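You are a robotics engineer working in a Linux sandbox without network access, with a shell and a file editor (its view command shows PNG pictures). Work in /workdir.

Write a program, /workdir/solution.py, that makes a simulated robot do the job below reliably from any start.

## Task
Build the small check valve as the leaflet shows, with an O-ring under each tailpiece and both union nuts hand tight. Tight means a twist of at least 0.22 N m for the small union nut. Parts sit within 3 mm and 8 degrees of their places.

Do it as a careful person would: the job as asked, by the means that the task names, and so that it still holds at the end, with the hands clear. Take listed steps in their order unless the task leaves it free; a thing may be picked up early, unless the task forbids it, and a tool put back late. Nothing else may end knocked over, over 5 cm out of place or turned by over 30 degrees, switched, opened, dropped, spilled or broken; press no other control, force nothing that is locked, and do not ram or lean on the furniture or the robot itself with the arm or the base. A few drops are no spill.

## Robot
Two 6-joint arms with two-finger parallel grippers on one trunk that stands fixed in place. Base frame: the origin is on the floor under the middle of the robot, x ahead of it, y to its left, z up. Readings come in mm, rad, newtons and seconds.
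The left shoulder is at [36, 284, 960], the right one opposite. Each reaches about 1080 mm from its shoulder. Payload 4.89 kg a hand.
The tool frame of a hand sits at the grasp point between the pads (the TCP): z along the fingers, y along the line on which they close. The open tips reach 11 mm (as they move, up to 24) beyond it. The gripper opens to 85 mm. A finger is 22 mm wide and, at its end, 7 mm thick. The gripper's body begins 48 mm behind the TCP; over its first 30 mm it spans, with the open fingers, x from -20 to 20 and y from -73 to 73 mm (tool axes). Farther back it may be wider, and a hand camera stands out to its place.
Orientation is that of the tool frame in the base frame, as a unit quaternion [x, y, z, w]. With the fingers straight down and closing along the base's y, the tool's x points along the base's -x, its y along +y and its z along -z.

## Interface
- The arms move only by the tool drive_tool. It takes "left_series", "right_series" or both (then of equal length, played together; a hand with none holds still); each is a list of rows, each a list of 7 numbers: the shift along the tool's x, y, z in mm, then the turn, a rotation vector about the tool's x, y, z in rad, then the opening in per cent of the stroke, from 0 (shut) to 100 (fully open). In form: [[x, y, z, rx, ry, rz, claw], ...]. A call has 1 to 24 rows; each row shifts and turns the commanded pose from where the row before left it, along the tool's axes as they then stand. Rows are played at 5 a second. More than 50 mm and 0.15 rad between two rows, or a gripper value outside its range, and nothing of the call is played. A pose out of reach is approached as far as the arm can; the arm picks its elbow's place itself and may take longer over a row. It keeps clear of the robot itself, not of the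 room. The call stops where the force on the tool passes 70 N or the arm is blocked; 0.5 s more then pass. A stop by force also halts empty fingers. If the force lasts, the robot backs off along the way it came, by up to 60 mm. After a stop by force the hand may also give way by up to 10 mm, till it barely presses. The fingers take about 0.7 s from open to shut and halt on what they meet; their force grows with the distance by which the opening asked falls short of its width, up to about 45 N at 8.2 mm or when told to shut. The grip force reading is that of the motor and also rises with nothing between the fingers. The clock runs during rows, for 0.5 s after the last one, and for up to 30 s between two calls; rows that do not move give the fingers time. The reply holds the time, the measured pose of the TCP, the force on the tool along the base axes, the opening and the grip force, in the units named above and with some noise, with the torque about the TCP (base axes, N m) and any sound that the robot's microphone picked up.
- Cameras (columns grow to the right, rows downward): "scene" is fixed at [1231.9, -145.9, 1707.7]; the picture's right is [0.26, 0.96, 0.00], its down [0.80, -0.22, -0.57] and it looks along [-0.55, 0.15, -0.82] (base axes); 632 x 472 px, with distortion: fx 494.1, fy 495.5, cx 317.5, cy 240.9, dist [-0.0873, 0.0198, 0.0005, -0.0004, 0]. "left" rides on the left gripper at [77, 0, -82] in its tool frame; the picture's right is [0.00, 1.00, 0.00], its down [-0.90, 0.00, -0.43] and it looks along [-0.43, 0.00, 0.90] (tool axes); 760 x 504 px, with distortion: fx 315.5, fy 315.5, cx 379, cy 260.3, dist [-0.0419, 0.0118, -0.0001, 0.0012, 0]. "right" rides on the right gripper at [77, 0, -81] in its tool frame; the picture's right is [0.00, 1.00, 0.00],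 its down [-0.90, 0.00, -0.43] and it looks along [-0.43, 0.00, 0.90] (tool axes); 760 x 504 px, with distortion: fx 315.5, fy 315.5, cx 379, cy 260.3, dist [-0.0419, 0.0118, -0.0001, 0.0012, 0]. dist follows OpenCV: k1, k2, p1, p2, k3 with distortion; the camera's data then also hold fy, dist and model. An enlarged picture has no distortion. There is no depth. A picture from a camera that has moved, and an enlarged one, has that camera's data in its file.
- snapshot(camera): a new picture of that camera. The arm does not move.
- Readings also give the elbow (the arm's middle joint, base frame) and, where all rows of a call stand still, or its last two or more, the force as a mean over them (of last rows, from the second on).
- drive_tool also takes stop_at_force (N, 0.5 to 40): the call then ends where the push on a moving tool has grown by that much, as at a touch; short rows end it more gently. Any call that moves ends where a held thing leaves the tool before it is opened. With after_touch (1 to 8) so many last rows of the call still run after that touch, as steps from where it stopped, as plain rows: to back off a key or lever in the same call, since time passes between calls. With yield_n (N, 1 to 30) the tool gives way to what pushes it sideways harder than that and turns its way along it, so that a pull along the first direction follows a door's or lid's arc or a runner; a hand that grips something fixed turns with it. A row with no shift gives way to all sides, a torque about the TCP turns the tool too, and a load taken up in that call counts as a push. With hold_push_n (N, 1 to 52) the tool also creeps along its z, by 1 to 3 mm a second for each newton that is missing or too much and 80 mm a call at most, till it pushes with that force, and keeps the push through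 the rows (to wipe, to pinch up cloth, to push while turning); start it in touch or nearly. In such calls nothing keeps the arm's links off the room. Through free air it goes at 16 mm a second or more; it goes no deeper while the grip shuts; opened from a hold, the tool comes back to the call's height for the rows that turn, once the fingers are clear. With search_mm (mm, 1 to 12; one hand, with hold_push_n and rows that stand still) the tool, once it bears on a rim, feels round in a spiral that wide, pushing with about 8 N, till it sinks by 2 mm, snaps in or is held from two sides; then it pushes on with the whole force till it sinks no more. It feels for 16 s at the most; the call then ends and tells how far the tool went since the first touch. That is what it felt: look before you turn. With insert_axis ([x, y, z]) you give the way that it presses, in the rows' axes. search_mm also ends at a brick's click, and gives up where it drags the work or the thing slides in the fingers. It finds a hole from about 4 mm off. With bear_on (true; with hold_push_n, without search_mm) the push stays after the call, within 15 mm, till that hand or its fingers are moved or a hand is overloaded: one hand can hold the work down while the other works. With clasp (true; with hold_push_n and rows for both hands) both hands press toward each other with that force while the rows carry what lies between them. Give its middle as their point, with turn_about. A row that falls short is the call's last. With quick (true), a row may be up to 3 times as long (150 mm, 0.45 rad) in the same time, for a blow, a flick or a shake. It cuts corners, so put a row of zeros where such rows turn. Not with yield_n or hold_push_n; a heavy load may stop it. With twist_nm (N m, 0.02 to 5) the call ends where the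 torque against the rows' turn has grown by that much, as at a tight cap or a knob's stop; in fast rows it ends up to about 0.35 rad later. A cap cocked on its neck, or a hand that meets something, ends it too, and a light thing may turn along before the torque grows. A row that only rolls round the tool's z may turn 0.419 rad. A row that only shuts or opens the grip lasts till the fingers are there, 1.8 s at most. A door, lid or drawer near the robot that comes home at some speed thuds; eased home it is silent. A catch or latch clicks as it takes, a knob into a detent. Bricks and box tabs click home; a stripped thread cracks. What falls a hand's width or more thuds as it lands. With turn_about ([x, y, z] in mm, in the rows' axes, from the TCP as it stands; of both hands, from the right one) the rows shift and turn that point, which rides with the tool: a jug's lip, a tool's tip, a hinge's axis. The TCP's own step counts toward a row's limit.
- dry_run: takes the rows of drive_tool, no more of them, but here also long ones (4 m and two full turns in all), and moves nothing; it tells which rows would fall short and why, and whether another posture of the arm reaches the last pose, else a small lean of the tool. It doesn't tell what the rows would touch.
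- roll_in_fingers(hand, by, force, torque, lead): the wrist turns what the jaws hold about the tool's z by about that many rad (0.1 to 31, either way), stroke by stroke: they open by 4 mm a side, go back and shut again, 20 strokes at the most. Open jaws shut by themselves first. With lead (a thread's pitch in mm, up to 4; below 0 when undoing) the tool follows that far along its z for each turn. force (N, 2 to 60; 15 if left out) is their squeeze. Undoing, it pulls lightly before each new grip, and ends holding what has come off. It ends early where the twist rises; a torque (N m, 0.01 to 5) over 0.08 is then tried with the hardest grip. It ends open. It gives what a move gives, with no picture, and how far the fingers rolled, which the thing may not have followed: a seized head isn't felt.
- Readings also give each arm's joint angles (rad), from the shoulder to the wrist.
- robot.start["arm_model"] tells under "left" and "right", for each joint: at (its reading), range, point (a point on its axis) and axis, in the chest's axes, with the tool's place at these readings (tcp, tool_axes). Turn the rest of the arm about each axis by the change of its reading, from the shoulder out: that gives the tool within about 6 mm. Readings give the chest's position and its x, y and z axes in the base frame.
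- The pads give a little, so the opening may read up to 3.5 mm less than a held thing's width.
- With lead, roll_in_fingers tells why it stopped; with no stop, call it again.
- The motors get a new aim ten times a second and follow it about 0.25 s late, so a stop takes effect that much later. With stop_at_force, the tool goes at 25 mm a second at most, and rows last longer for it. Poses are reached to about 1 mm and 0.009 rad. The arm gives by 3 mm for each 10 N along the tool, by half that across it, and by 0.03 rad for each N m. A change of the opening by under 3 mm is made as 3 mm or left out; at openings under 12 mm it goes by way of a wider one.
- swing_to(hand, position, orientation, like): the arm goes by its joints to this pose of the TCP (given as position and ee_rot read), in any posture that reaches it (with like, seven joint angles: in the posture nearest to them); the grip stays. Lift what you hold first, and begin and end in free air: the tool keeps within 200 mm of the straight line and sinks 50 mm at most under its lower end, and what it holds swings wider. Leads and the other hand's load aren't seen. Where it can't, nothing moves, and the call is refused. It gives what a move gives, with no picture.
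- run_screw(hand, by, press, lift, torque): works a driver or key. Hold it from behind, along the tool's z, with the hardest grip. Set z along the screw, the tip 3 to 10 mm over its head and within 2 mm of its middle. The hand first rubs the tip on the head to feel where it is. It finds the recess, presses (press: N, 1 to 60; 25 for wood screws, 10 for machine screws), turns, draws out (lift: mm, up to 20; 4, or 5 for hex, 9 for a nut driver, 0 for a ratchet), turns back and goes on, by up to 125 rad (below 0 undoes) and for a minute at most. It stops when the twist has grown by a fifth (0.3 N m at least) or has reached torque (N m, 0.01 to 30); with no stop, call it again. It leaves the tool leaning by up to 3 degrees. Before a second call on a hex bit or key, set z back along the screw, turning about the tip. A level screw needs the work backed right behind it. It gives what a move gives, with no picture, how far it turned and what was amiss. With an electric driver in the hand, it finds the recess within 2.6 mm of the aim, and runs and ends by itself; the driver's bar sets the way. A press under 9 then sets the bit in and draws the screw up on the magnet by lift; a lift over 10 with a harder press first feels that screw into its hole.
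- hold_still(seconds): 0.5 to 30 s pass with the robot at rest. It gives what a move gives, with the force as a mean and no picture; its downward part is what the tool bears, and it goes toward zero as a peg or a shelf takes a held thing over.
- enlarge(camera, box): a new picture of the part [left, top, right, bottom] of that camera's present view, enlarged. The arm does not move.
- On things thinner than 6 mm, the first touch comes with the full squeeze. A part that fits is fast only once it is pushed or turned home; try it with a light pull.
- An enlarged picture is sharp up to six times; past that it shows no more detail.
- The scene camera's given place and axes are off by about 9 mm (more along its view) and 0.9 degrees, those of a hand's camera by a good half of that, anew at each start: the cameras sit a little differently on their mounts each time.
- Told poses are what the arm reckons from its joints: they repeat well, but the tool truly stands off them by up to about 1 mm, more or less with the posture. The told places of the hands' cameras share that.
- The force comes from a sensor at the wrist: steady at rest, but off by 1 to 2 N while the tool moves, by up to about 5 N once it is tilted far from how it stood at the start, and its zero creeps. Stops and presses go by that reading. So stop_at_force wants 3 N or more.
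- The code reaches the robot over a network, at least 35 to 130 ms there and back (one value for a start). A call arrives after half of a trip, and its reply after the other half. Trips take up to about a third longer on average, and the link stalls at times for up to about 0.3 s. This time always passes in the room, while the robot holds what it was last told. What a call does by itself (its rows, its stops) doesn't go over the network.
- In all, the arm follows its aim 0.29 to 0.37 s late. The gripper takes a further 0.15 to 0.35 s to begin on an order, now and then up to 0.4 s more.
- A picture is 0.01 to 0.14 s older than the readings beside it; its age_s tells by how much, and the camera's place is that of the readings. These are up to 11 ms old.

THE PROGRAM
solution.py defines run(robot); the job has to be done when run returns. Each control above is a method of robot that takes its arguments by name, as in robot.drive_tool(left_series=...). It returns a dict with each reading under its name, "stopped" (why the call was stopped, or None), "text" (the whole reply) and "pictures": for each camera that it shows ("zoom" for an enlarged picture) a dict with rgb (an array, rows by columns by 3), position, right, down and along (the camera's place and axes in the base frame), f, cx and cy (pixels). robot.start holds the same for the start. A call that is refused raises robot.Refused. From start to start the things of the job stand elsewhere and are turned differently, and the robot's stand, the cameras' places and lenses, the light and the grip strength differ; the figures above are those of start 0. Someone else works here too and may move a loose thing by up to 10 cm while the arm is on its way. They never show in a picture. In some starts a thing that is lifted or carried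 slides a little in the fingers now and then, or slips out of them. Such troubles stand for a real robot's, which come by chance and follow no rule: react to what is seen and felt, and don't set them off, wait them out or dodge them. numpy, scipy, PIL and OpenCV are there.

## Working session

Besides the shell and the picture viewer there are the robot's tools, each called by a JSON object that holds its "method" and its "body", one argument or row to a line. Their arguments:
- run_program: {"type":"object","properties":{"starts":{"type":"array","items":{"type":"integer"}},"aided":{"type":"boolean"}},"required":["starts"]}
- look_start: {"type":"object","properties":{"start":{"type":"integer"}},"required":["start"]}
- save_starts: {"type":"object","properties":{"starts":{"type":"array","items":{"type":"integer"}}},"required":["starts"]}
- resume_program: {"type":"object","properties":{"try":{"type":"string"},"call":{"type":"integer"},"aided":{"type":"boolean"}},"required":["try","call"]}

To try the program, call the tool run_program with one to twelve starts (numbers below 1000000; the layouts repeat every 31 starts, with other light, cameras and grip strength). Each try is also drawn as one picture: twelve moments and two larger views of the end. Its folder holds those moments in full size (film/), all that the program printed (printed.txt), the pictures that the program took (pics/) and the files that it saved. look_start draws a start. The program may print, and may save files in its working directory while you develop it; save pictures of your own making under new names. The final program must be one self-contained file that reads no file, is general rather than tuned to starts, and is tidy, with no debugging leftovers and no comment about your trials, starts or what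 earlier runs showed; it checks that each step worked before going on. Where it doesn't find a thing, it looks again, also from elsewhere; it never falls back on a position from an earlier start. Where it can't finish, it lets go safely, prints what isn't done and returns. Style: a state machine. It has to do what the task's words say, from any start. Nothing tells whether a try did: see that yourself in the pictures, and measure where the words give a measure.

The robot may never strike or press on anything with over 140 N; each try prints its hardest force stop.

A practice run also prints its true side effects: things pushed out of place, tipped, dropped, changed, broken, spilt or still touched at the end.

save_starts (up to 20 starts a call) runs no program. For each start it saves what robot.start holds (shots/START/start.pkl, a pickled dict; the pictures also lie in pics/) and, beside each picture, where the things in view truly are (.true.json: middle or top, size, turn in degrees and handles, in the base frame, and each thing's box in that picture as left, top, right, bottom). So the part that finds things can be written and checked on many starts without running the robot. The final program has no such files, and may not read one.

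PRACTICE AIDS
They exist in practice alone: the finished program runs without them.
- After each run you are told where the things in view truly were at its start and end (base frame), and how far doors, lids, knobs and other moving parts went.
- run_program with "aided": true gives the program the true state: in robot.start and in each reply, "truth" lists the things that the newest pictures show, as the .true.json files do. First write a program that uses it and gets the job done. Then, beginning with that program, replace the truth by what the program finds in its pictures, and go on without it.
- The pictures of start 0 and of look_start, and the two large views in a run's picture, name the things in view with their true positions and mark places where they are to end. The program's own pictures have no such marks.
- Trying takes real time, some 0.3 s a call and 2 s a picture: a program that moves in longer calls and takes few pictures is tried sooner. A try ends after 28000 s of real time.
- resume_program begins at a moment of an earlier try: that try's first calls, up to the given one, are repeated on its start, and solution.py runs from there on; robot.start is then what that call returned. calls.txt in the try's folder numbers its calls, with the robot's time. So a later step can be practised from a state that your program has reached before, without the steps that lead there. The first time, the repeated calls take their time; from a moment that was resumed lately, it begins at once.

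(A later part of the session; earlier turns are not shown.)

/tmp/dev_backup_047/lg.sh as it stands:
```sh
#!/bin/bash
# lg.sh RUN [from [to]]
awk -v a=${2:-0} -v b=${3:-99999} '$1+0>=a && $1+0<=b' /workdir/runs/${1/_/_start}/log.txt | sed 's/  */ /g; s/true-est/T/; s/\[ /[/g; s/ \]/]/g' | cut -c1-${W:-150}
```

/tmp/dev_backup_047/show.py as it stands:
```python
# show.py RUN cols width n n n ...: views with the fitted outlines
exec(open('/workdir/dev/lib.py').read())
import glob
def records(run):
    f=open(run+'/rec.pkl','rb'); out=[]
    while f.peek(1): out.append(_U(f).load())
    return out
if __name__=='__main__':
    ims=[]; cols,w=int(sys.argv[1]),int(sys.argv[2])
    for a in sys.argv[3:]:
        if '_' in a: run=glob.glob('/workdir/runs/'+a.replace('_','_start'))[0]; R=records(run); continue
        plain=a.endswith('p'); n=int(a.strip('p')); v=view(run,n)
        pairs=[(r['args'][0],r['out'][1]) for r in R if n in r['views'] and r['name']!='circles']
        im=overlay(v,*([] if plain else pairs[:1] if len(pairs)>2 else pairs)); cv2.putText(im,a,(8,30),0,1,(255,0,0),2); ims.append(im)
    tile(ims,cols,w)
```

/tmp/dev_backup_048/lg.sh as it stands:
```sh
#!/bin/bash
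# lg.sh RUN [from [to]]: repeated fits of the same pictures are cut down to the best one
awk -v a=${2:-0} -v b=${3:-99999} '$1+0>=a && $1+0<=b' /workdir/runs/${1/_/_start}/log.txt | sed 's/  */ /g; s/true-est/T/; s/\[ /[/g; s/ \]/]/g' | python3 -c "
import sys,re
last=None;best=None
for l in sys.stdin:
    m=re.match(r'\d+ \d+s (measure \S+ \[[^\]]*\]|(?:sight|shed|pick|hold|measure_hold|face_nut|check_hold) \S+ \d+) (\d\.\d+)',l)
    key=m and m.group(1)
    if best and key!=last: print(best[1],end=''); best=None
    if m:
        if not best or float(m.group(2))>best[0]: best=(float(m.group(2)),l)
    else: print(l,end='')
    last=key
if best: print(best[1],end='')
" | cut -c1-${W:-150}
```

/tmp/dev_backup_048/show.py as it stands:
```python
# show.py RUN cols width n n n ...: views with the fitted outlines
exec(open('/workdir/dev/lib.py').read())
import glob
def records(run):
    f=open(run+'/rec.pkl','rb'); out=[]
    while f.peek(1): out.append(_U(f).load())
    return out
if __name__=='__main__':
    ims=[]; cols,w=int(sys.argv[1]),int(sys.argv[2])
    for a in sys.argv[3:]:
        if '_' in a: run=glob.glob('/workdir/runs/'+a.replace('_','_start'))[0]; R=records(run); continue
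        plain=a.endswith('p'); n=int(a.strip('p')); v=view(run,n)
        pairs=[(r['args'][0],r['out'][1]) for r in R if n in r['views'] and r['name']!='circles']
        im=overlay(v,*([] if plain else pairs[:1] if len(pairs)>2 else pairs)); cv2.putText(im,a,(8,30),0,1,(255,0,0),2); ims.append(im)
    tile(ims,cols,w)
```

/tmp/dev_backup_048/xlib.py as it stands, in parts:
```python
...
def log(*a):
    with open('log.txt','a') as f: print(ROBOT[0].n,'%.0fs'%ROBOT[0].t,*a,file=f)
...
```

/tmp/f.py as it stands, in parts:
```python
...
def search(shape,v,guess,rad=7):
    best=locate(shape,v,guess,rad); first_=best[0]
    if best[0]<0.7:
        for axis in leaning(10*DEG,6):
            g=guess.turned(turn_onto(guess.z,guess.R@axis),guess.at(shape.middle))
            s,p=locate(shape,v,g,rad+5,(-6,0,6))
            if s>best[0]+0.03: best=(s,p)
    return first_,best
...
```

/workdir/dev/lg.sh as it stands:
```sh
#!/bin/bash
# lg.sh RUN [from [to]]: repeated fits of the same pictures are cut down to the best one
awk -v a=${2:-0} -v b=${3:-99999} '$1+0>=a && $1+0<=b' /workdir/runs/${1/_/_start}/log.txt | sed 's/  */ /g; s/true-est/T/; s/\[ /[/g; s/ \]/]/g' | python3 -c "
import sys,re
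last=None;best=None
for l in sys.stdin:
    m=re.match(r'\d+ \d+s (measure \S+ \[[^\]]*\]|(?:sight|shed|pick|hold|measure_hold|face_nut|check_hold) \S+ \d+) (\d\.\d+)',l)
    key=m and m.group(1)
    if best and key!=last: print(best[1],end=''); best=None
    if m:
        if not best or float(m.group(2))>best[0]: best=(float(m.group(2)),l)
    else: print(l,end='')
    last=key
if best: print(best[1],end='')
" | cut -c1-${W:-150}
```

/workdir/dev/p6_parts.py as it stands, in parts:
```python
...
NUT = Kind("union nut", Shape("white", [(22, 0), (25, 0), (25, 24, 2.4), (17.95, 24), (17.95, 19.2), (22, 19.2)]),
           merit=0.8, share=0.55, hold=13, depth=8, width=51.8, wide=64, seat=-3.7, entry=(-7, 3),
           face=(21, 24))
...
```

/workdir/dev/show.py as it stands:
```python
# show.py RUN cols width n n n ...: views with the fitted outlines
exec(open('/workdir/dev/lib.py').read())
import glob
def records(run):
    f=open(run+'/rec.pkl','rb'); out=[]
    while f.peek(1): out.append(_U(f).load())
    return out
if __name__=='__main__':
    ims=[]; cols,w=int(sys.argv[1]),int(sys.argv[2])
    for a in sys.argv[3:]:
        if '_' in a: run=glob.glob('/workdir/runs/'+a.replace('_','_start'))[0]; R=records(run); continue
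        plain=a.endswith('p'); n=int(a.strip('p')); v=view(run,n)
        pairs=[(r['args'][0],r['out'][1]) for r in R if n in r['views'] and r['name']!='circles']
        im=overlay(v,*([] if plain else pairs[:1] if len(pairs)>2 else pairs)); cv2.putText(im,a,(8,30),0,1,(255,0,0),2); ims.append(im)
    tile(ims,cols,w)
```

```bash
cd /workdir; W=200 dev/lg.sh 049_197 | grep -B9 -A3 'PRINT insert' | cut -c1-170; ls runs/049_start197/film | tr '\n' ' '
```

```text
557 896s feel put_down True short [0.1 1. 8.1] at [553.2 -12. 797.8] w 52.0
559 899s == FETCH union nut
566 909s measure NUT [127, 128] 0.87 [560.1 -9.9 769.9] d [-0.3 -0.1 -0.4] [-0.3 0.4] T [-0. -0.2 0.1] t0
566 909s grasp left cost -2 lean 0 tilt 0 0.2s
569 914s pick NUT 129 0.91 d(tool) [0.1 0.1 -0.5] [-0.1 -0.8] w 63.7 T [0. -0.3 -0.4] t0
571 917s feel pick False short [0.2 -0.3 -0.4] at [560.1 -10. 794.8] w 63.7
574 920s sight NUT 130 0.84 d(tool) [0.1 -0.3 -0.3] [-0.1 -0.2] w 51.5 T [-0.7 -0.1 -0.5] t0
574 920s == INSERT union nut
575 924s !! stopped in row 15 (left hand): the held thing left the tool; the comma thud
575 924s PRINT insert: the left arm was stopped: stopped in row 15 (left hand): the held thing left the tool; the commanded pose is now the measured one
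575 924s SETBACK
575 924s == RECOVER union nut
576 926s !! thud, thud
00_0s.png 01_49s.png 02_82s.png 03_146s.png 04_216s.png 05_342s.png 06_471s.png 07_690s.png 08_807s.png 09_997s.png 10_1170s.png 11_1407s.png 
```

```bash
cd /workdir; W=200 dev/lg.sh 049_193 300 363 | grep -v 'SETBACK\|RECOVER\|== SURVEY\|== STAND\|twist\|ring moved\|ring grip' | cut -c1-150 | tail -n 19; python3 dev/show.py 3 520 049_193 88 90 91 92p 106 135p
```

```text
314 504s circles 15.67 [79, 80] 0.94 [562.5 50.2 874.7] d [0.6 0.4]
316 505s sight TAILPIECE 81 0.74 d(tool) [0.1 -0.1 -0.1] [0.5 -0.2] w 34.5 T [0.4 0.6 -0.7] t0
318 509s feel insert True short [0.7 -0.1 3.] at [563.5 50.6 907.3] w 34.5
320 512s == CHECK tailpiece
326 520s measure TAILPIECE [82, 83] 0.72 [563.3 50.3 874.4] d [0.9 0.3 -0.2] [0.3 0.7] T [-0.4 0.5 0.1] t0
326 520s == FETCH union nut
333 531s measure NUT [84, 85] 0.78 [820.7 85.3 770.] d [-1.3 0.4 -0.6] [-1.5 0.] T [-0.4 -0.3 -0.] t0
333 531s grasp right cost -2 lean 0 tilt 2 0.2s
336 536s pick NUT 86 0.88 d(tool) [0. 0.1 -0.] [-1.4 0.1] w 64.1 T [-0.3 -0.4 -0.1] t0
339 540s feel pick False short [-0.1 -0.1 0.3] at [819.9 85.2 795.6] w 64.1
342 544s sight NUT 87 0.87 d(tool) [0. 0.3 -0.3] [-1.2 0.] w 51.9 T [-0. -0.6 -0.3] t0
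342 544s == INSERT union nut
349 557s measure TAILPIECE [88, 89] 0.65 [563.2 50.4 874.4] d [0.1 0.3 -0.] [0.9 1.1] T [-0.4 0.3 0.1] t0
351 559s sight NUT 90 0.89 d(tool) [0.1 -0. -0.1] [-1.3 -0.1] w 51.9 T [0.5 -0.1 -0.4] t0
354 568s feel insert True short [0.6 0.9 6.3] at [564.3 51. 899.1] w 51.9
355 568s sight NUT 91 0.69 d(tool) [0.2 -0. -0.2] [-1.3 0.3] w 51.9 T [0.2 0.8 -0.2] t0
357 570s == CHECK union nut
363 578s measure NUT [92, 93] 0.62 [563.8 47.4 852.6] d [0.1 -3.8 -13.4] [-2.5 -4.2] T [27.8 157.4 -77.6] t116
363 578s PRINT check: the union nut is not in its place
```

View /tmp/a.png

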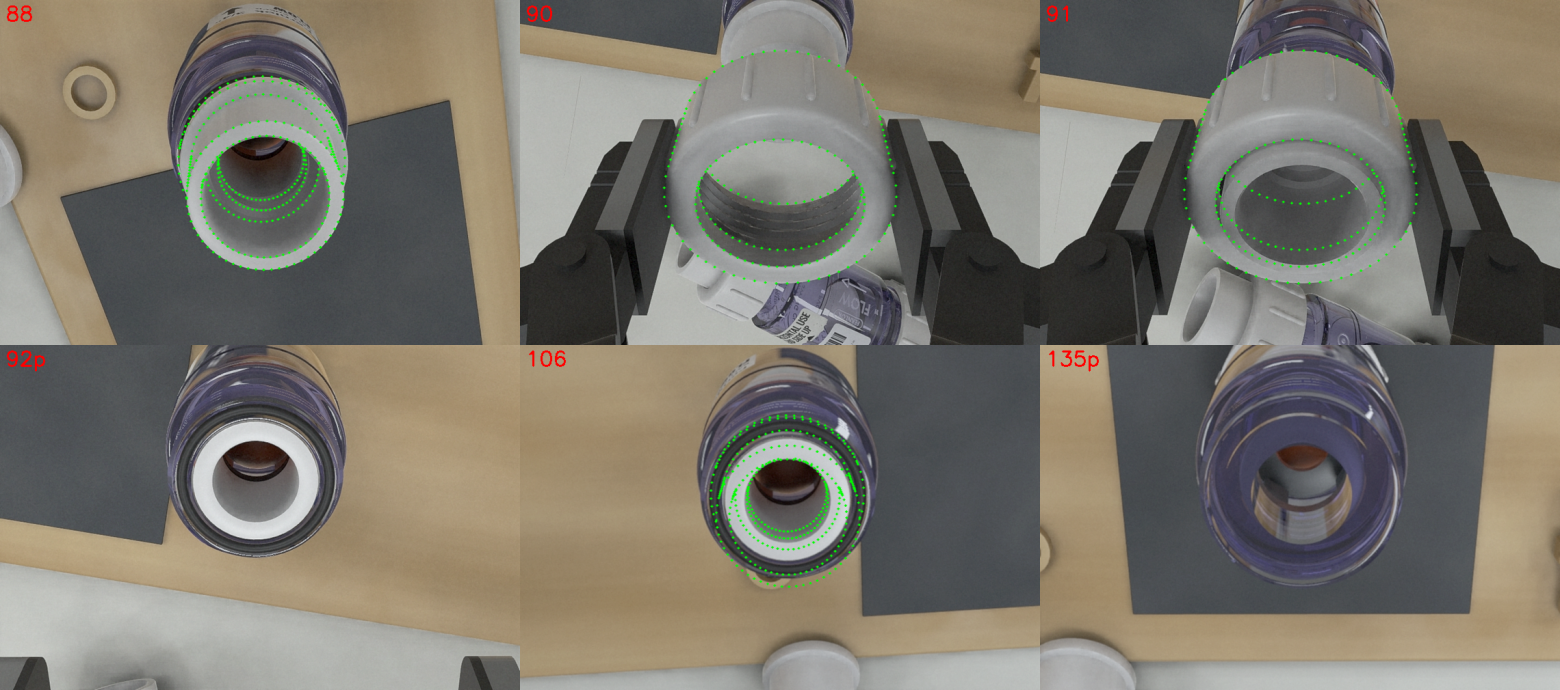

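```bash
cd /workdir; cat > dev/e32.py <<'E'
import glob,re,sys
for run in sorted(sum((glob.glob('/workdir/runs/%s_start*'%a) for a in sys.argv[1:]),[])):
    try: L=[re.sub(' +',' ',l).strip().replace('[ ','[').replace(' ]',']') for l in open(run+'/log.txt')]
    except: continue
    out=[]
    for i,l in enumerate(L):
        if '== INSERT union nut' in l:
            for k,m in enumerate(L[i+1:],i+1):
                if '== ' in m: break
                if 'feel insert' in m:
                    z=re.search(r'short \[\S+ \S+ (\S+)\]',m).group(1)
                    nxt=next((n for n in L[k+1:] if 'measure' in n or 'PRINT' in n),'')
                    r=re.search(r'measure NUT \[[^\]]*\] (\S+) \[[^\]]*\] d \[\S+ \S+ (\S+)\] \[([^\]]*)\].* t(\d+)$',nxt)
                    out.append('%s->%s'%(z,'%s,t%s'%(r.group(2),r.group(4)) if r else 'retry'))
    if out: print(run[-11:].replace('_start',':'),*out,end=' | ')
E
python3 dev/e32.py '04[5789]'; echo; sed -n '352,361p' runs/049_start193/calls.txt | tr '\n' ';'; sed 's/  */ /g' runs/049_start193/log.txt | awk '$1>=354 && $1<=363' | grep -v measure | cut -c1-150
```

```text
45:100 3.9->0.6,t0 3.8->0.2,t0 | 45:103 4.->0.7,t0 3.9->1.,t0 | 45:104 3.2->-0.3,t0 | 45:105 3.3->-0.2,t0 3.6->0.2,t0 | 45:107 4.2->0.1,t0 4.4->1.1,t0 | 45:125 4.3->0.8,t0 4.6->1.2,t0 | 045:93 3.3->0.3,t0 3.8->0.6,t0 | 045:96 3.1->-0.2,t0 3.4->-0.,t0 | 045:97 3.5->-0.,t0 3.6->0.1,t0 | 045:98 4.3->0.9,t0 4.2->0.5,t0 | 045:99 4.1->0.9,t0 4.4->0.4,t0 | 047:49 3.9->0.4,t0 4.4->0.9,t0 | 047:50 3.9->0.3,t0 4.2->0.6,t0 | 047:51 3.->-0.7,t0 3.2->-0.4,t0 | 047:53 4.3->0.6,t0 | 047:54 4.1->0.5,t0 4.2->0.6,t0 | 047:56 3.4->0.1,t0 | 047:57 3.7->0.4,t0 | 047:58 3.3->0.2,t0 | 048:78 3.6->0.2,t0 4.2->0.6,t0 | 048:79 3.3->0.3,t0 | 048:80 3.7->0.5,t0 | 048:81 4.2->0.6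,t0 4.6->0.8,t0 | 048:82 4.->0.1,t0 4.5->0.3,t0 | 048:83 4.->0.5,t0 4.->0.5,t0 | 048:84 3.5->-0.2,t0 4.2->0.7,t0 | 048:85 3.5->0.2,t0 | 048:87 9.2->retry | 048:88 3.8->0.4,t0 4.1->0.8,t0 | 048:89 3.5->-0.3,t0 3.5->-0.2,t0 | 49:186 3.1->-0.2,t0 3.->0.3,t0 | 49:187 3.6->0.3,t0 3.7->0.7,t0 | 49:189 2.7->0.,t0 2.9->-0.2,t0 | 49:190 4.3->0.6,t0 3.8->0.1,t0 | 49:191 2.9->-0.1,t0 3.->-0.4,t0 | 49:192 4.->-0.3,t0 4.6->0.9,t0 | 49:193 6.3->-13.9,t116 6.8->2.,t4 | 49:196 3.5->0.7,t0 3.7->0.9,t0 | 49:197 3.9->0.6,t0 | 49:198 3.3->-0.,t0 3.4->0.6,t0 | 
352 560.2 s drive_tool;353 565.7 s drive_tool;354 567.5 s drive_tool;355 567.6 s enlarge;356 569.2 s drive_tool;357 570.5 s drive_tool;358 571.6 s drive_tool;359 572.6 s drive_tool;360 572.7 s enlarge;361 577.5 s drive_tool;354 568s feel insert True short [0.6 0.9 6.3] at [564.3 51. 899.1] w 51.9
355 568s sight NUT 91 0.69 d(tool) [ 0.2 -0. -0.2] [-1.3 0.3] w 51.9 true-est [ 0.2 0.8 -0.2] t0
357 570s == CHECK union nut
363 578s PRINT check: the union nut is not in its place
363 578s SETBACK
363 578s == RECOVER union nut
```

```bash
cd /workdir; ls; ls dev; wc -l dev/p*.py; cat dev/mk.sh
```

```text
dev
pics
runs
shots
solution.py
start0
base.py
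cal0.py
data.py
e1.py
e10.py
e11.py
e12.py
e13.py
e14.py
e15.py
e16.py
e17.py
e18.py
e19.py
e2.py
e20.py
e21.py
e22.py
e23.py
e24.py
e25.py
e26.py
e27.py
e28.py
e29.py
e3.py
e30.py
e31.py
e32.py
e4.py
e5.py
e6.py
e7.py
e8.py
e9.py
ed.py
fit0.py
layouts.py
lg.sh
lib.py
meas1.py
meas2.py
meas3.py
meas4.py
mk.sh
mont.py
mv.sh
p1_geom.py
p2_vision.py
p3_arm.py
p4_bench.py
p5_survey.py
p6_parts.py
p7_hands.py
p8_job.py
ring_stat.py
show.py
t1.py
t10.py
t11.py
t12.py
t13.py
t14.py
t15.py
t2.py
t3.py
t4.py
t5.py
t6.py
t7.py
t8.py
t9.py
t_kin.py
tw.py
why.py
x_off.py
x_ring.py
x_ring2.py
xlib.py
xlib_old.py
   157 dev/p1_geom.py
   331 dev/p2_vision.py
   185 dev/p3_arm.py
   225 dev/p4_bench.py
   193 dev/p5_survey.py
   162 dev/p6_parts.py
   399 dev/p7_hands.py
   456 dev/p8_job.py
  2108 total
#!/bin/bash
# mk.sh [resume.pkl ...]: development build; mk.sh final: the final program
cd /workdir; cat dev/p[0-9]_*.py > solution.py
if [ "$1" != final ]; then cat dev/xlib.py >> solution.py; [ -n "$1" ] && echo "RESUME=['/workdir/'+p for p in '$*'.split()]" >> solution.py; fi
python3 -c "exec(open('solution.py').read())"; python3 -m pyflakes solution.py 2>/dev/null | head
```

```bash
cd /workdir; cat dev/p8_job.py
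```

```text
# ---------------------------------------------------------------- the job

class State(Enum):
    CALIBRATE = auto()
    SURVEY = auto()
    STAND = auto()
    FETCH = auto()
    INSERT = auto()
    CHECK = auto()
    CENTRE = auto()
    PRESS = auto()
    SCREW = auto()
    TIGHTEN = auto()
    TURN_OVER = auto()
    RECOVER = auto()
    FINISH = auto()
    DONE = auto()


STATION, INWARD = vec(620, 40, 980), heading(40 * DEG)      # where the holder takes the valve, and from which side
LYING = leaning(np.pi / 2, 24)


def resting_axes(thing):
    """The ways in which a part usually rests, and those in which it may after a fall."""
    kind = thing.kind
    if thing.fitted:
        return [UP] + LYING, leaning(78 * DEG, 16)
    if kind.ends:
        return [UP] + LYING[:12], [-UP] + LYING[12:] + leaning(20 * DEG, 8) + leaning(78 * DEG, 16)
    if kind is BALL:
        return [UP], []
    return ([UP], leaning(15 * DEG, 8)) if kind.flat else ([UP] + leaning(22 * DEG, 8), [-UP] + LYING)


def over_nut(nut, arm):
    """The pose, next to the arm's present one, in which the fingers take the nut along its axis."""
    return Pose(nut.at((NUT.hold - NUT.depth + fingertip(NUT.width)) * UP), axes_from(-nut.z, arm.pose.R[:, 0]))


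def overlap(one, other):
    """Whether either thing's middle lies inside the other."""
    def inside(thing, point):
        local, heights = thing.pose.local(point), thing.hull[:, 2]
        return norm(local[:2]) < thing.shape.radius + 6 and heights.min() - 12 < local[2] < heights.max() + 12
    return inside(one, other.middle) or inside(other, one.middle)


class Job:
    """Builds the valve. Each state has a method of its name, which does that step and gives the next state."""
    PATIENCE, STEP_LIMIT = 6, 44

    def __init__(self, robot):
        readings = dict(robot.start)
        self.arms = [Arm(robot, side, readings, readings["arm_model"][side]) for side in ("left", "right")]
        self.worker, self.holder = self.arms    # the left hand turns the nuts, the right one holds against it
        self.bench = None
        self.calibrated = False
        self.valve = Valve(INLET_UP)
        self.todo = list(LEAFLET)
        self.offered = False        # the next part has been over the mouth, and so may be in its place
        self.surveyed = False       # nothing has been moved since the last survey
        self.cramped = True         # the valve has to go to the roomiest place
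        self.doubts = []
        self.setbacks = self.steps = self.nudges = 0

    def step(self, state):
        self.steps += 1
        try:
            if self.steps > self.STEP_LIMIT and state is not State.FINISH:
                return State.FINISH
            return getattr(self, state.name.lower())()
        except (Setback, self.worker.robot.Refused) as trouble:
            print(f"{state.name.lower()}: {trouble}")
            if isinstance(trouble, Missing):
                self.doubts.append(trouble)
            self.setbacks += 1
            return State.DONE if state is State.FINISH else State.RECOVER if self.setbacks <= self.PATIENCE else State.FINISH

    def advance(self, state):
        """Counts the next part as fitted, and goes on to that state."""
        self.todo.pop(0)
        self.offered, self.setbacks, self.steps, self.nudges = False, 0, 0, 0
        return state

    # ---- finding things

    def calibrate(self):
        merit, board = find_board([arm.look() for arm in self.arms])
        self.bench = bench = Bench(board, self.arms)
        if merit < 0.15:
            raise Setback("the board is not in sight")
        for arm, weight in ((self.holder, 1), (self.worker, 0.5)):
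            bench.make_way_for(arm)
            bench.board = bench.board.shifted(weight * calibrate(bench, arm))
        self.calibrated = True
        return State.SURVEY

    def survey(self):
        bench, groups = self.bench, []
        turn, shift = ((0, 0), (0.35, -40), (-0.35, 40))[self.setbacks % 3]
        for arm in sorted(self.arms, key=lambda each: each.parked):
            bench.make_way_for(arm)
            arm.grip(STROKE)
            groups.append([])
            for x in (-170, 30, 230):
                azimuths = round_about(bearing(bench.board.R[:, 0]) - arm.outward * (np.pi / 2 + turn))
                bench.viewpoint(arm, bench.board.at((x, 50 + shift, 0)), azimuths, 18 * DEG, 340)
                groups[-1].append(arm.look())
        survey = Survey(bench, groups)
        bench.things, bench.clutter = [], survey.clutter()
        for thing in reversed(self.identify(survey)):
            bench.add(thing)
        if self.valve not in bench.things:
            raise Setback("the valve's body is not in sight")
        self.surveyed = True
        return State.STAND

    def identify(self, survey):
        """Shares out the survey's sightings among the valve and the parts still to be fitted, the clearest first."""
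        things, sightings, found = [self.valve] + [Thing(kind) for kind in self.todo], [], {}
        for stage in range(2):
            for kind, thing in {thing.kind: thing for thing in things if found.get(thing, 0) < 0.8}.items():
                for merit, pose in survey.candidates(thing, resting_axes(thing)[stage]):
                    doubts = sum(norm(each.place - pose.at(kind.shape.middle)) < kind.shape.size / 3
                                 for each in self.doubts if each.kind is kind)
                    sightings.append((merit / thing.figure.merit * 0.7 ** doubts * 0.92 ** stage, kind, pose))
            found = {}
            for merit, kind, pose in sorted(sightings, key=first, reverse=True):
                thing = next((each for each in things if each.kind is kind and each not in found), None)
                if thing and merit > 0.45:
                    thing.pose = pose
                    if not any(overlap(thing, other) for other in found):
                        found[thing] = merit
        return list(found)

    def arm_for(self, thing):
        """The arm that takes the thing best."""
        def cost(arm):
            relay = thing is not self.valve and not arm.reaches(self.valve.mouth.p)
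            return plan_grasp(self.bench, arm, thing)[0] + 25 * relay + 4 * arm.parked + arm.distance(thing.middle) / 100

        arm = min(self.arms, key=cost)
        self.bench.make_way_for(arm)
        return arm

    def arm_at_valve(self):
        """The arm that is out already, if it reaches the valve, else the worker."""
        arm = next((each for each in self.arms if not each.parked and each.reaches(self.valve.mouth.p)), self.worker)
        self.bench.make_way_for(arm)
        return arm

    def examine(self, thing):
        """Measures the thing with the arm that takes it best, and gives that arm."""
        for _ in range(2):
            arm = self.arm_at_valve() if thing.fitted and self.stands_well() else self.arm_for(thing)
            arm.grip(thing.kind.wide)
            inspect(self.bench, arm, thing)
            if thing is self.valve and self.stands_well() or plan_grasp(self.bench, arm, thing)[2]:
                break
        return arm

    def look_at_top(self, arm, slant):
        valve = self.valve
        above = 12 * bool(valve.cap())
        load = max(0, arm.held.points[:, 2].max() - 24) if arm.held else 0
        return two_views(self.bench, arm, valve, valve.mouth.at(above * UP), 30 + above / 2, slant, 180 + above + load,
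                         11 * DEG * bool(arm.held))

    def find_top(self, arm, slant=18 * DEG):
        """Measures where the standing valve is, by its mouth or by what caps it. Gives the pictures."""
        valve, cap, views = self.valve, self.valve.cap(), self.look_at_top(arm, slant)
        if cap:
            share, pose = measure(cap.shape, views, valve.pose * cap.pose, 8)
            if share < 0.75 * cap.kind.share:
                raise Missing(valve)
            valve.pose = valve.pose.shifted((pose.p - valve.pose.p) * (1, 1, 0))
            cap.pose = valve.pose.inverse() * pose
        else:
            merit, mouth = find_circles(views, valve.kind.ends[1], valve.mouth, 7)
            if merit < 0.5:
                raise Missing(valve)
            valve.pose = valve.pose.shifted(mouth.p - valve.mouth.p)
        return views

    # ---- the steps

    def stand(self):
        """Sees to it that the valve stands flat on the board, out of the way and with the right end up."""
        bench, valve = self.bench, self.valve
        if not (self.offered and valve.fitted and self.stands_well()):
            arm = self.examine(valve)
            if not self.stands_well():
                pick(bench, arm, valve)
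                put_down(bench, arm)
                self.cramped = False
                return State.STAND
        valve.pose = on_axis(valve.middle - valve.shape.middle, UP)
        valve.pose = valve.pose.shifted(UP * (0.5 - bench.headroom(valve.points)))
        return State.CHECK if self.offered else State.FETCH if self.todo else State.FINISH

    def stands_well(self):
        valve = self.valve
        upright = valve.tilt < 12 * DEG and self.bench.level(valve.middle, 14)
        return upright and not self.cramped and self.worker.reaches(valve.middle)

    def fetch(self):
        """Picks up the next part; if it cannot go onto the valve as it is held, stands it on a better place first."""
        bench, kind = self.bench, self.todo[0]
        thing = next((each for each in bench.things if each.kind is kind), None)
        if not thing:
            raise Setback(f"no {kind.name} is in sight")
        arm = self.examine(thing)
        if not plan_grasp(bench, arm, thing)[2] and norm((thing.middle - self.valve.middle)[:2]) < 80:
            self.cramped = True
            return State.STAND
        lean = pick(bench, arm, thing)
        self.surveyed = False
        if (lean <= DIRECT_LEAN or kind.wall) and arm.reaches(self.valve.mouth.p):
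            return State.INSERT
        put_down(bench, arm)
        return State.FETCH

    def insert(self):
        """Lowers the held part into or onto the mouth, feeling for contact, and lets go if it went deep enough."""
        bench, valve, kind = self.bench, self.valve, self.todo[0]
        arm = next(each for each in self.arms if each.held)
        lowest, highest = kind.entry
        for _ in range(2):
            self.find_top(arm)
            mouth = valve.mouth.p
            top = mouth + UP * (valve.points[:, 2].max() - mouth[2])
            obstacles = bench.obstacles(arm, [valve])
            yaw = max(round_about(arm.yaw),
                      key=lambda yaw: min(15, bench.access(arm, arm.placing(mouth + lowest * UP, yaw), kind.wide, 80, obstacles)))
            self.offered = True
            bench.travel(arm, arm.placing(top + 20 * UP, yaw))
            check_hold(arm)
            arm.move(arm.placing(top + 4 * UP, yaw), speed=40, exact=True)
            arm.heard = ""
            arm.feel(arm.placing(mouth + lowest * UP, yaw), 3 if kind.flat else 6, 3 if kind.flat else 4)
            if kind is NUT:
                measure_hold(arm)       # once it has caught the thread, to draw it back would lift the valve
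            if ((arm.pose * arm.held.pose).p - mouth)[2] < highest:
                self.expect_in_place()
                if kind.wall:
                    shed_ring(arm)
                let_go(arm)
                return State.CHECK
            arm.move(arm.placing(top + 25 * UP, yaw), speed=40)
            check_hold(arm)
        raise Setback(f"the {kind.name} does not go onto the valve")

    def check(self):
        """Looks whether the part that was let go, or has slipped out, lies in its place."""
        valve, kind, arm = self.valve, self.todo[0], self.arm_at_valve()
        self.expect_in_place()
        views = self.look_at_top(arm, 22 * DEG) if kind in CAPS else self.find_top(arm, 9 * DEG)
        seat = valve.mouth.shifted(kind.seat * UP)
        pose, in_place = find_at_seat(kind, views, seat)
        if in_place or (self.nudges and pose and norm((pose.p - seat.p)[:2]) < 1.8 and (pose.p - seat.p)[2] < 3):
            valve.fitted[-1].pose = valve.pose.inverse() * (on_axis(pose.p, UP) if kind in CAPS else seat)
            return State.PRESS if kind.press else State.SCREW if kind is NUT else self.advance(State.FETCH)
        if pose and kind is O_RING and norm((pose.p - seat.p)[:2]) < 3.3 and self.nudges < 3:
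            valve.fitted[-1].pose = valve.pose.inverse() * pose
            return State.CENTRE
        if pose and (kind not in INSIDE or pose.at(kind.hold * UP)[2] > valve.mouth.p[2] + kind.depth):
            self.bench.add(Thing(kind, pose))
        elif not self.surveyed:
            raise Setback(f"the {kind.name} is not in its place")
        valve.fitted.pop()
        return State.FETCH

    def expect_in_place(self):
        if len(self.valve.fitted) + len(self.todo) == len(LEAFLET):
            self.valve.fitted.append(Thing(self.todo[0], self.valve.seat(self.todo[0].seat)))

    def centre(self):
        """Nudges an O-ring that lies beside its groove into it, with a finger that rises to help it over the lip."""
        valve, arm, opening = self.valve, self.arm_at_valve(), 60
        mouth = valve.mouth.p
        offset = ((valve.pose * valve.fitted[-1].pose).p - mouth) * (1, 1, 0)
        yaw = min(bearing(offset) + vec(-90, 90) * DEG, key=lambda each: abs(wrapped(each - arm.facing(mouth))))
        tips = mouth + unit(offset) * (O_RING.shape.radius + 0.6 - opening / 2) - 0.3 * UP
        end = tool_down(tips + fingertip(opening) * UP, yaw)
        start = end.shifted((norm(offset) + 3) * (unit(offset) - 0.4 * UP))
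        self.nudges += 1
        arm.grip(opening)
        self.bench.travel(arm, start.shifted(30 * UP))
        arm.move(start, speed=30, exact=True)
        arm.move(end, speed=4)
        arm.move(start, start.shifted(30 * UP), speed=30)
        return State.CHECK

    def press(self):
        """Presses a push fit home with the fingertips, no harder than it takes to make it snap."""
        valve, kind = self.valve, self.todo[0]
        arm = self.arm_at_valve()
        opening, forces = kind.press
        tips = valve.mouth.p + fingertip(opening) * UP
        arm.grip(opening)
        self.bench.travel(arm, tool_down(tips + 35 * UP, arm.facing(tips)))
        arm.move(tool_down(tips + 24 * UP, arm.facing(tips)), speed=60, exact=True)
        arm.feel(arm.aim.shifted(-28 * UP), 10, 4)
        for force in forces:
            arm.push(force, 8)
            if "snap" in arm.heard:
                break
        arm.ease(force)
        arm.move(arm.pose.shifted(8 * UP))
        arm.feel(arm.pose.shifted(-20 * UP), 6, 4)
        height = (arm.pose.p - tips)[2]
        arm.move(arm.pose.shifted(35 * UP))
        if height > 1.8:
            raise Setback(f"the {kind.name} stands {height:.1f} mm proud")
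        return self.advance(State.FETCH)

    def face_nut(self, thing, pose):
        """Sets the open fingers squarely round the nut, alone or on the valve, and winds the wrist back. Gives its pose."""
        arm, place = self.worker, thing.cap().pose if thing is self.valve else Pose(0 * UP, np.eye(3))
        guess = pose * place
        arm.grip(NUT.wide)
        arm.move(over_nut(guess, arm), speed=60)
        arm.roll(arm.wrist_room(-1))
        seen = sight(arm, thing.figure, pose, standing=not self.holder.held)
        if not seen or angle_between(seen.z, UP) > 20 * DEG:
            raise Setback("the nut is not between the fingers")
        nut = seen * place
        if angle_between(nut.z, UP) < 2 * DEG:
            nut = on_axis(nut.at(NUT.shape.middle) - NUT.shape.middle, UP)
        arm.move(over_nut(nut, arm), speed=30, exact=True)
        return nut

    def grip_nut(self):
        self.worker.grip(0)
        if abs(self.worker.width - NUT.width) > 3:
            raise Setback("the nut is not in the fingers")

    def screw(self):
        """Runs the nut most of the way down while a push keeps the valve from turning."""
        arm, valve = self.worker, self.valve
        self.bench.make_way_for(arm)
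        arm.grip(NUT.wide)
        nut = valve.pose * valve.cap().pose
        valve.fitted[-2].pose = valve.seat(TAILPIECE.seat)
        self.bench.travel(arm, tool_down(nut.p + 75 * UP, arm.facing(nut.p)))
        for _ in range(8):
            nut = self.face_nut(valve.cap(), nut)
            height = (nut.p - valve.mouth.p)[2]
            valve.pose = valve.pose.shifted((nut.p - valve.pose.p) * (1, 1, 0))
            valve.cap().pose = valve.seat(height)
            if height < NUT_HOME + THREAD_LEAD + 0.5:
                return State.TIGHTEN
            self.grip_nut()
            arm.push(20, 3)
            angle = arm.wrist_room(1)
            arm.roll(angle, hold_push_n=20)
            arm.ease(20)
            nut = nut.shifted(-UP * THREAD_LEAD * angle / (2 * np.pi))
        raise Setback("the nut does not run down its thread")

    def tighten(self):
        """Lifts the valve by its nut into the other hand, which holds the barrel while the nut is turned tight."""
        bench, valve, worker, holder = self.bench, self.valve, self.worker, self.holder
        cap = valve.cap()
        take_hold(bench, worker, valve, 0)
        worker.move(worker.pose.shifted(40 * UP), speed=50)
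        foot, yaw = STATION - valve.shape.middle, worker.facing(STATION)
        bench.travel(worker, worker.placing(foot, yaw))
        side = Pose(STATION - 6 * INWARD, axes_from(INWARD, -UP))
        holder.grip(75)
        bench.travel(holder, side.shifted(-70 * side.z))
        check_hold(worker)
        worker.move(worker.placing(foot, yaw), speed=30, exact=True)
        holder.move(side, speed=50, exact=True)
        hand_over(worker, holder)
        for _ in range(4):
            nut = self.face_nut(valve, holder.pose * valve.pose)
            valve.pose = holder.pose.inverse() * nut * cap.pose.inverse()
            twist = self.turn_nut()
            check_hold(holder)
            cap.pose = valve.seat(NUT_HOME)
            if twist:
                print(f"nut tight at {twist:.2f} N m")
                valve.change_ends()
                return self.advance(State.TURN_OVER)
        raise Setback("the nut does not come tight")

    def turn_nut(self):
        """One stroke: briskly while the nut runs free, then in small steps. Gives the twist, if it came tight."""
        arm = self.worker
        zero, twists = arm.moment[2], []
        self.grip_nut()
        while arm.wrist_room(1, 2.95) > 0.05:
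            if arm.wrist_room(1) > 0.5 and (not twists or len(twists) > 6 and max(twists[-3:]) < TIGHT / 2):
                arm.roll(arm.wrist_room(1) - 0.3, 0.12, THREAD_LEAD, twist_nm=TIGHT / 2)
                twists = []
            arm.roll(0.04, lead=THREAD_LEAD, pause=2)
            twists.append(arm.moment[2] - zero)
            if len(twists) > 1 and min(twists[-2:]) > TIGHT and np.mean(twists[-2:]) > 1.5 * TIGHT:
                return max(twists)
            if twists[-1] > 2.3 * TIGHT:
                return twists[-1]
        return None

    def turn_over(self):
        """The holder rolls the valve over; the other hand takes its upper end and stands it down again."""
        bench, valve, worker, holder = self.bench, self.valve, self.worker, self.holder
        worker.grip(70)
        worker.move(worker.pose.shifted(110 * UP))
        holder.roll(holder.wrist_room(-1, 2.97), 0.2)
        body, cap = holder.pose * valve.pose, valve.cap()
        tips = cap.pose.p[2] + NUT.hold - NUT.depth if cap else 70
        grasp = Pose((tips + fingertip(50)) * UP, body.R.T @ axes_from(-body.z, holder.pose.z))
        bench.travel(worker, (body * grasp).shifted(65 * body.z))
        check_hold(holder)
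        if cap:
            seen = sight(worker, valve.figure, body)
            if not seen:
                raise Setback("the valve's upper end is not in sight")
            body = Pose(seen.p, turn_onto(body.z, seen.z) @ body.R)
        else:
            mouth = body.shifted(valve.shape.height * body.z)
            merit, seen = find_circles([worker.look(mouth.p, 34)], valve.kind.ends[1], mouth, 9)
            body = body.shifted((seen.p - mouth.p) * (merit > 0.6))
        worker.move((body * grasp).shifted(60 * body.z), speed=50)
        if worker.feel(body * grasp, 25, 10):
            raise Setback("the fingers met something on their way to the valve")
        valve.pose = holder.pose.inverse() * body
        hand_over(holder, worker)
        holder.grip(80)
        holder.move(holder.pose.shifted(-90 * holder.pose.z))
        bench.park(holder)
        check_hold(worker)
        put_down(bench, worker)
        self.surveyed = False
        return State.STAND

    def recover(self):
        for arm in sorted(self.arms, key=lambda each: bool(each.held)):
            free_hand(self.bench, arm)
        return State.SURVEY if self.calibrated else State.CALIBRATE

    def finish(self):
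        if self.todo:
            print("not done:", ", ".join(kind.name for kind in self.todo))
        self.recover()
        return State.DONE


def run(robot):
    job, state = Job(robot), State.CALIBRATE
    while state is not State.DONE:
        state = job.step(state)
```

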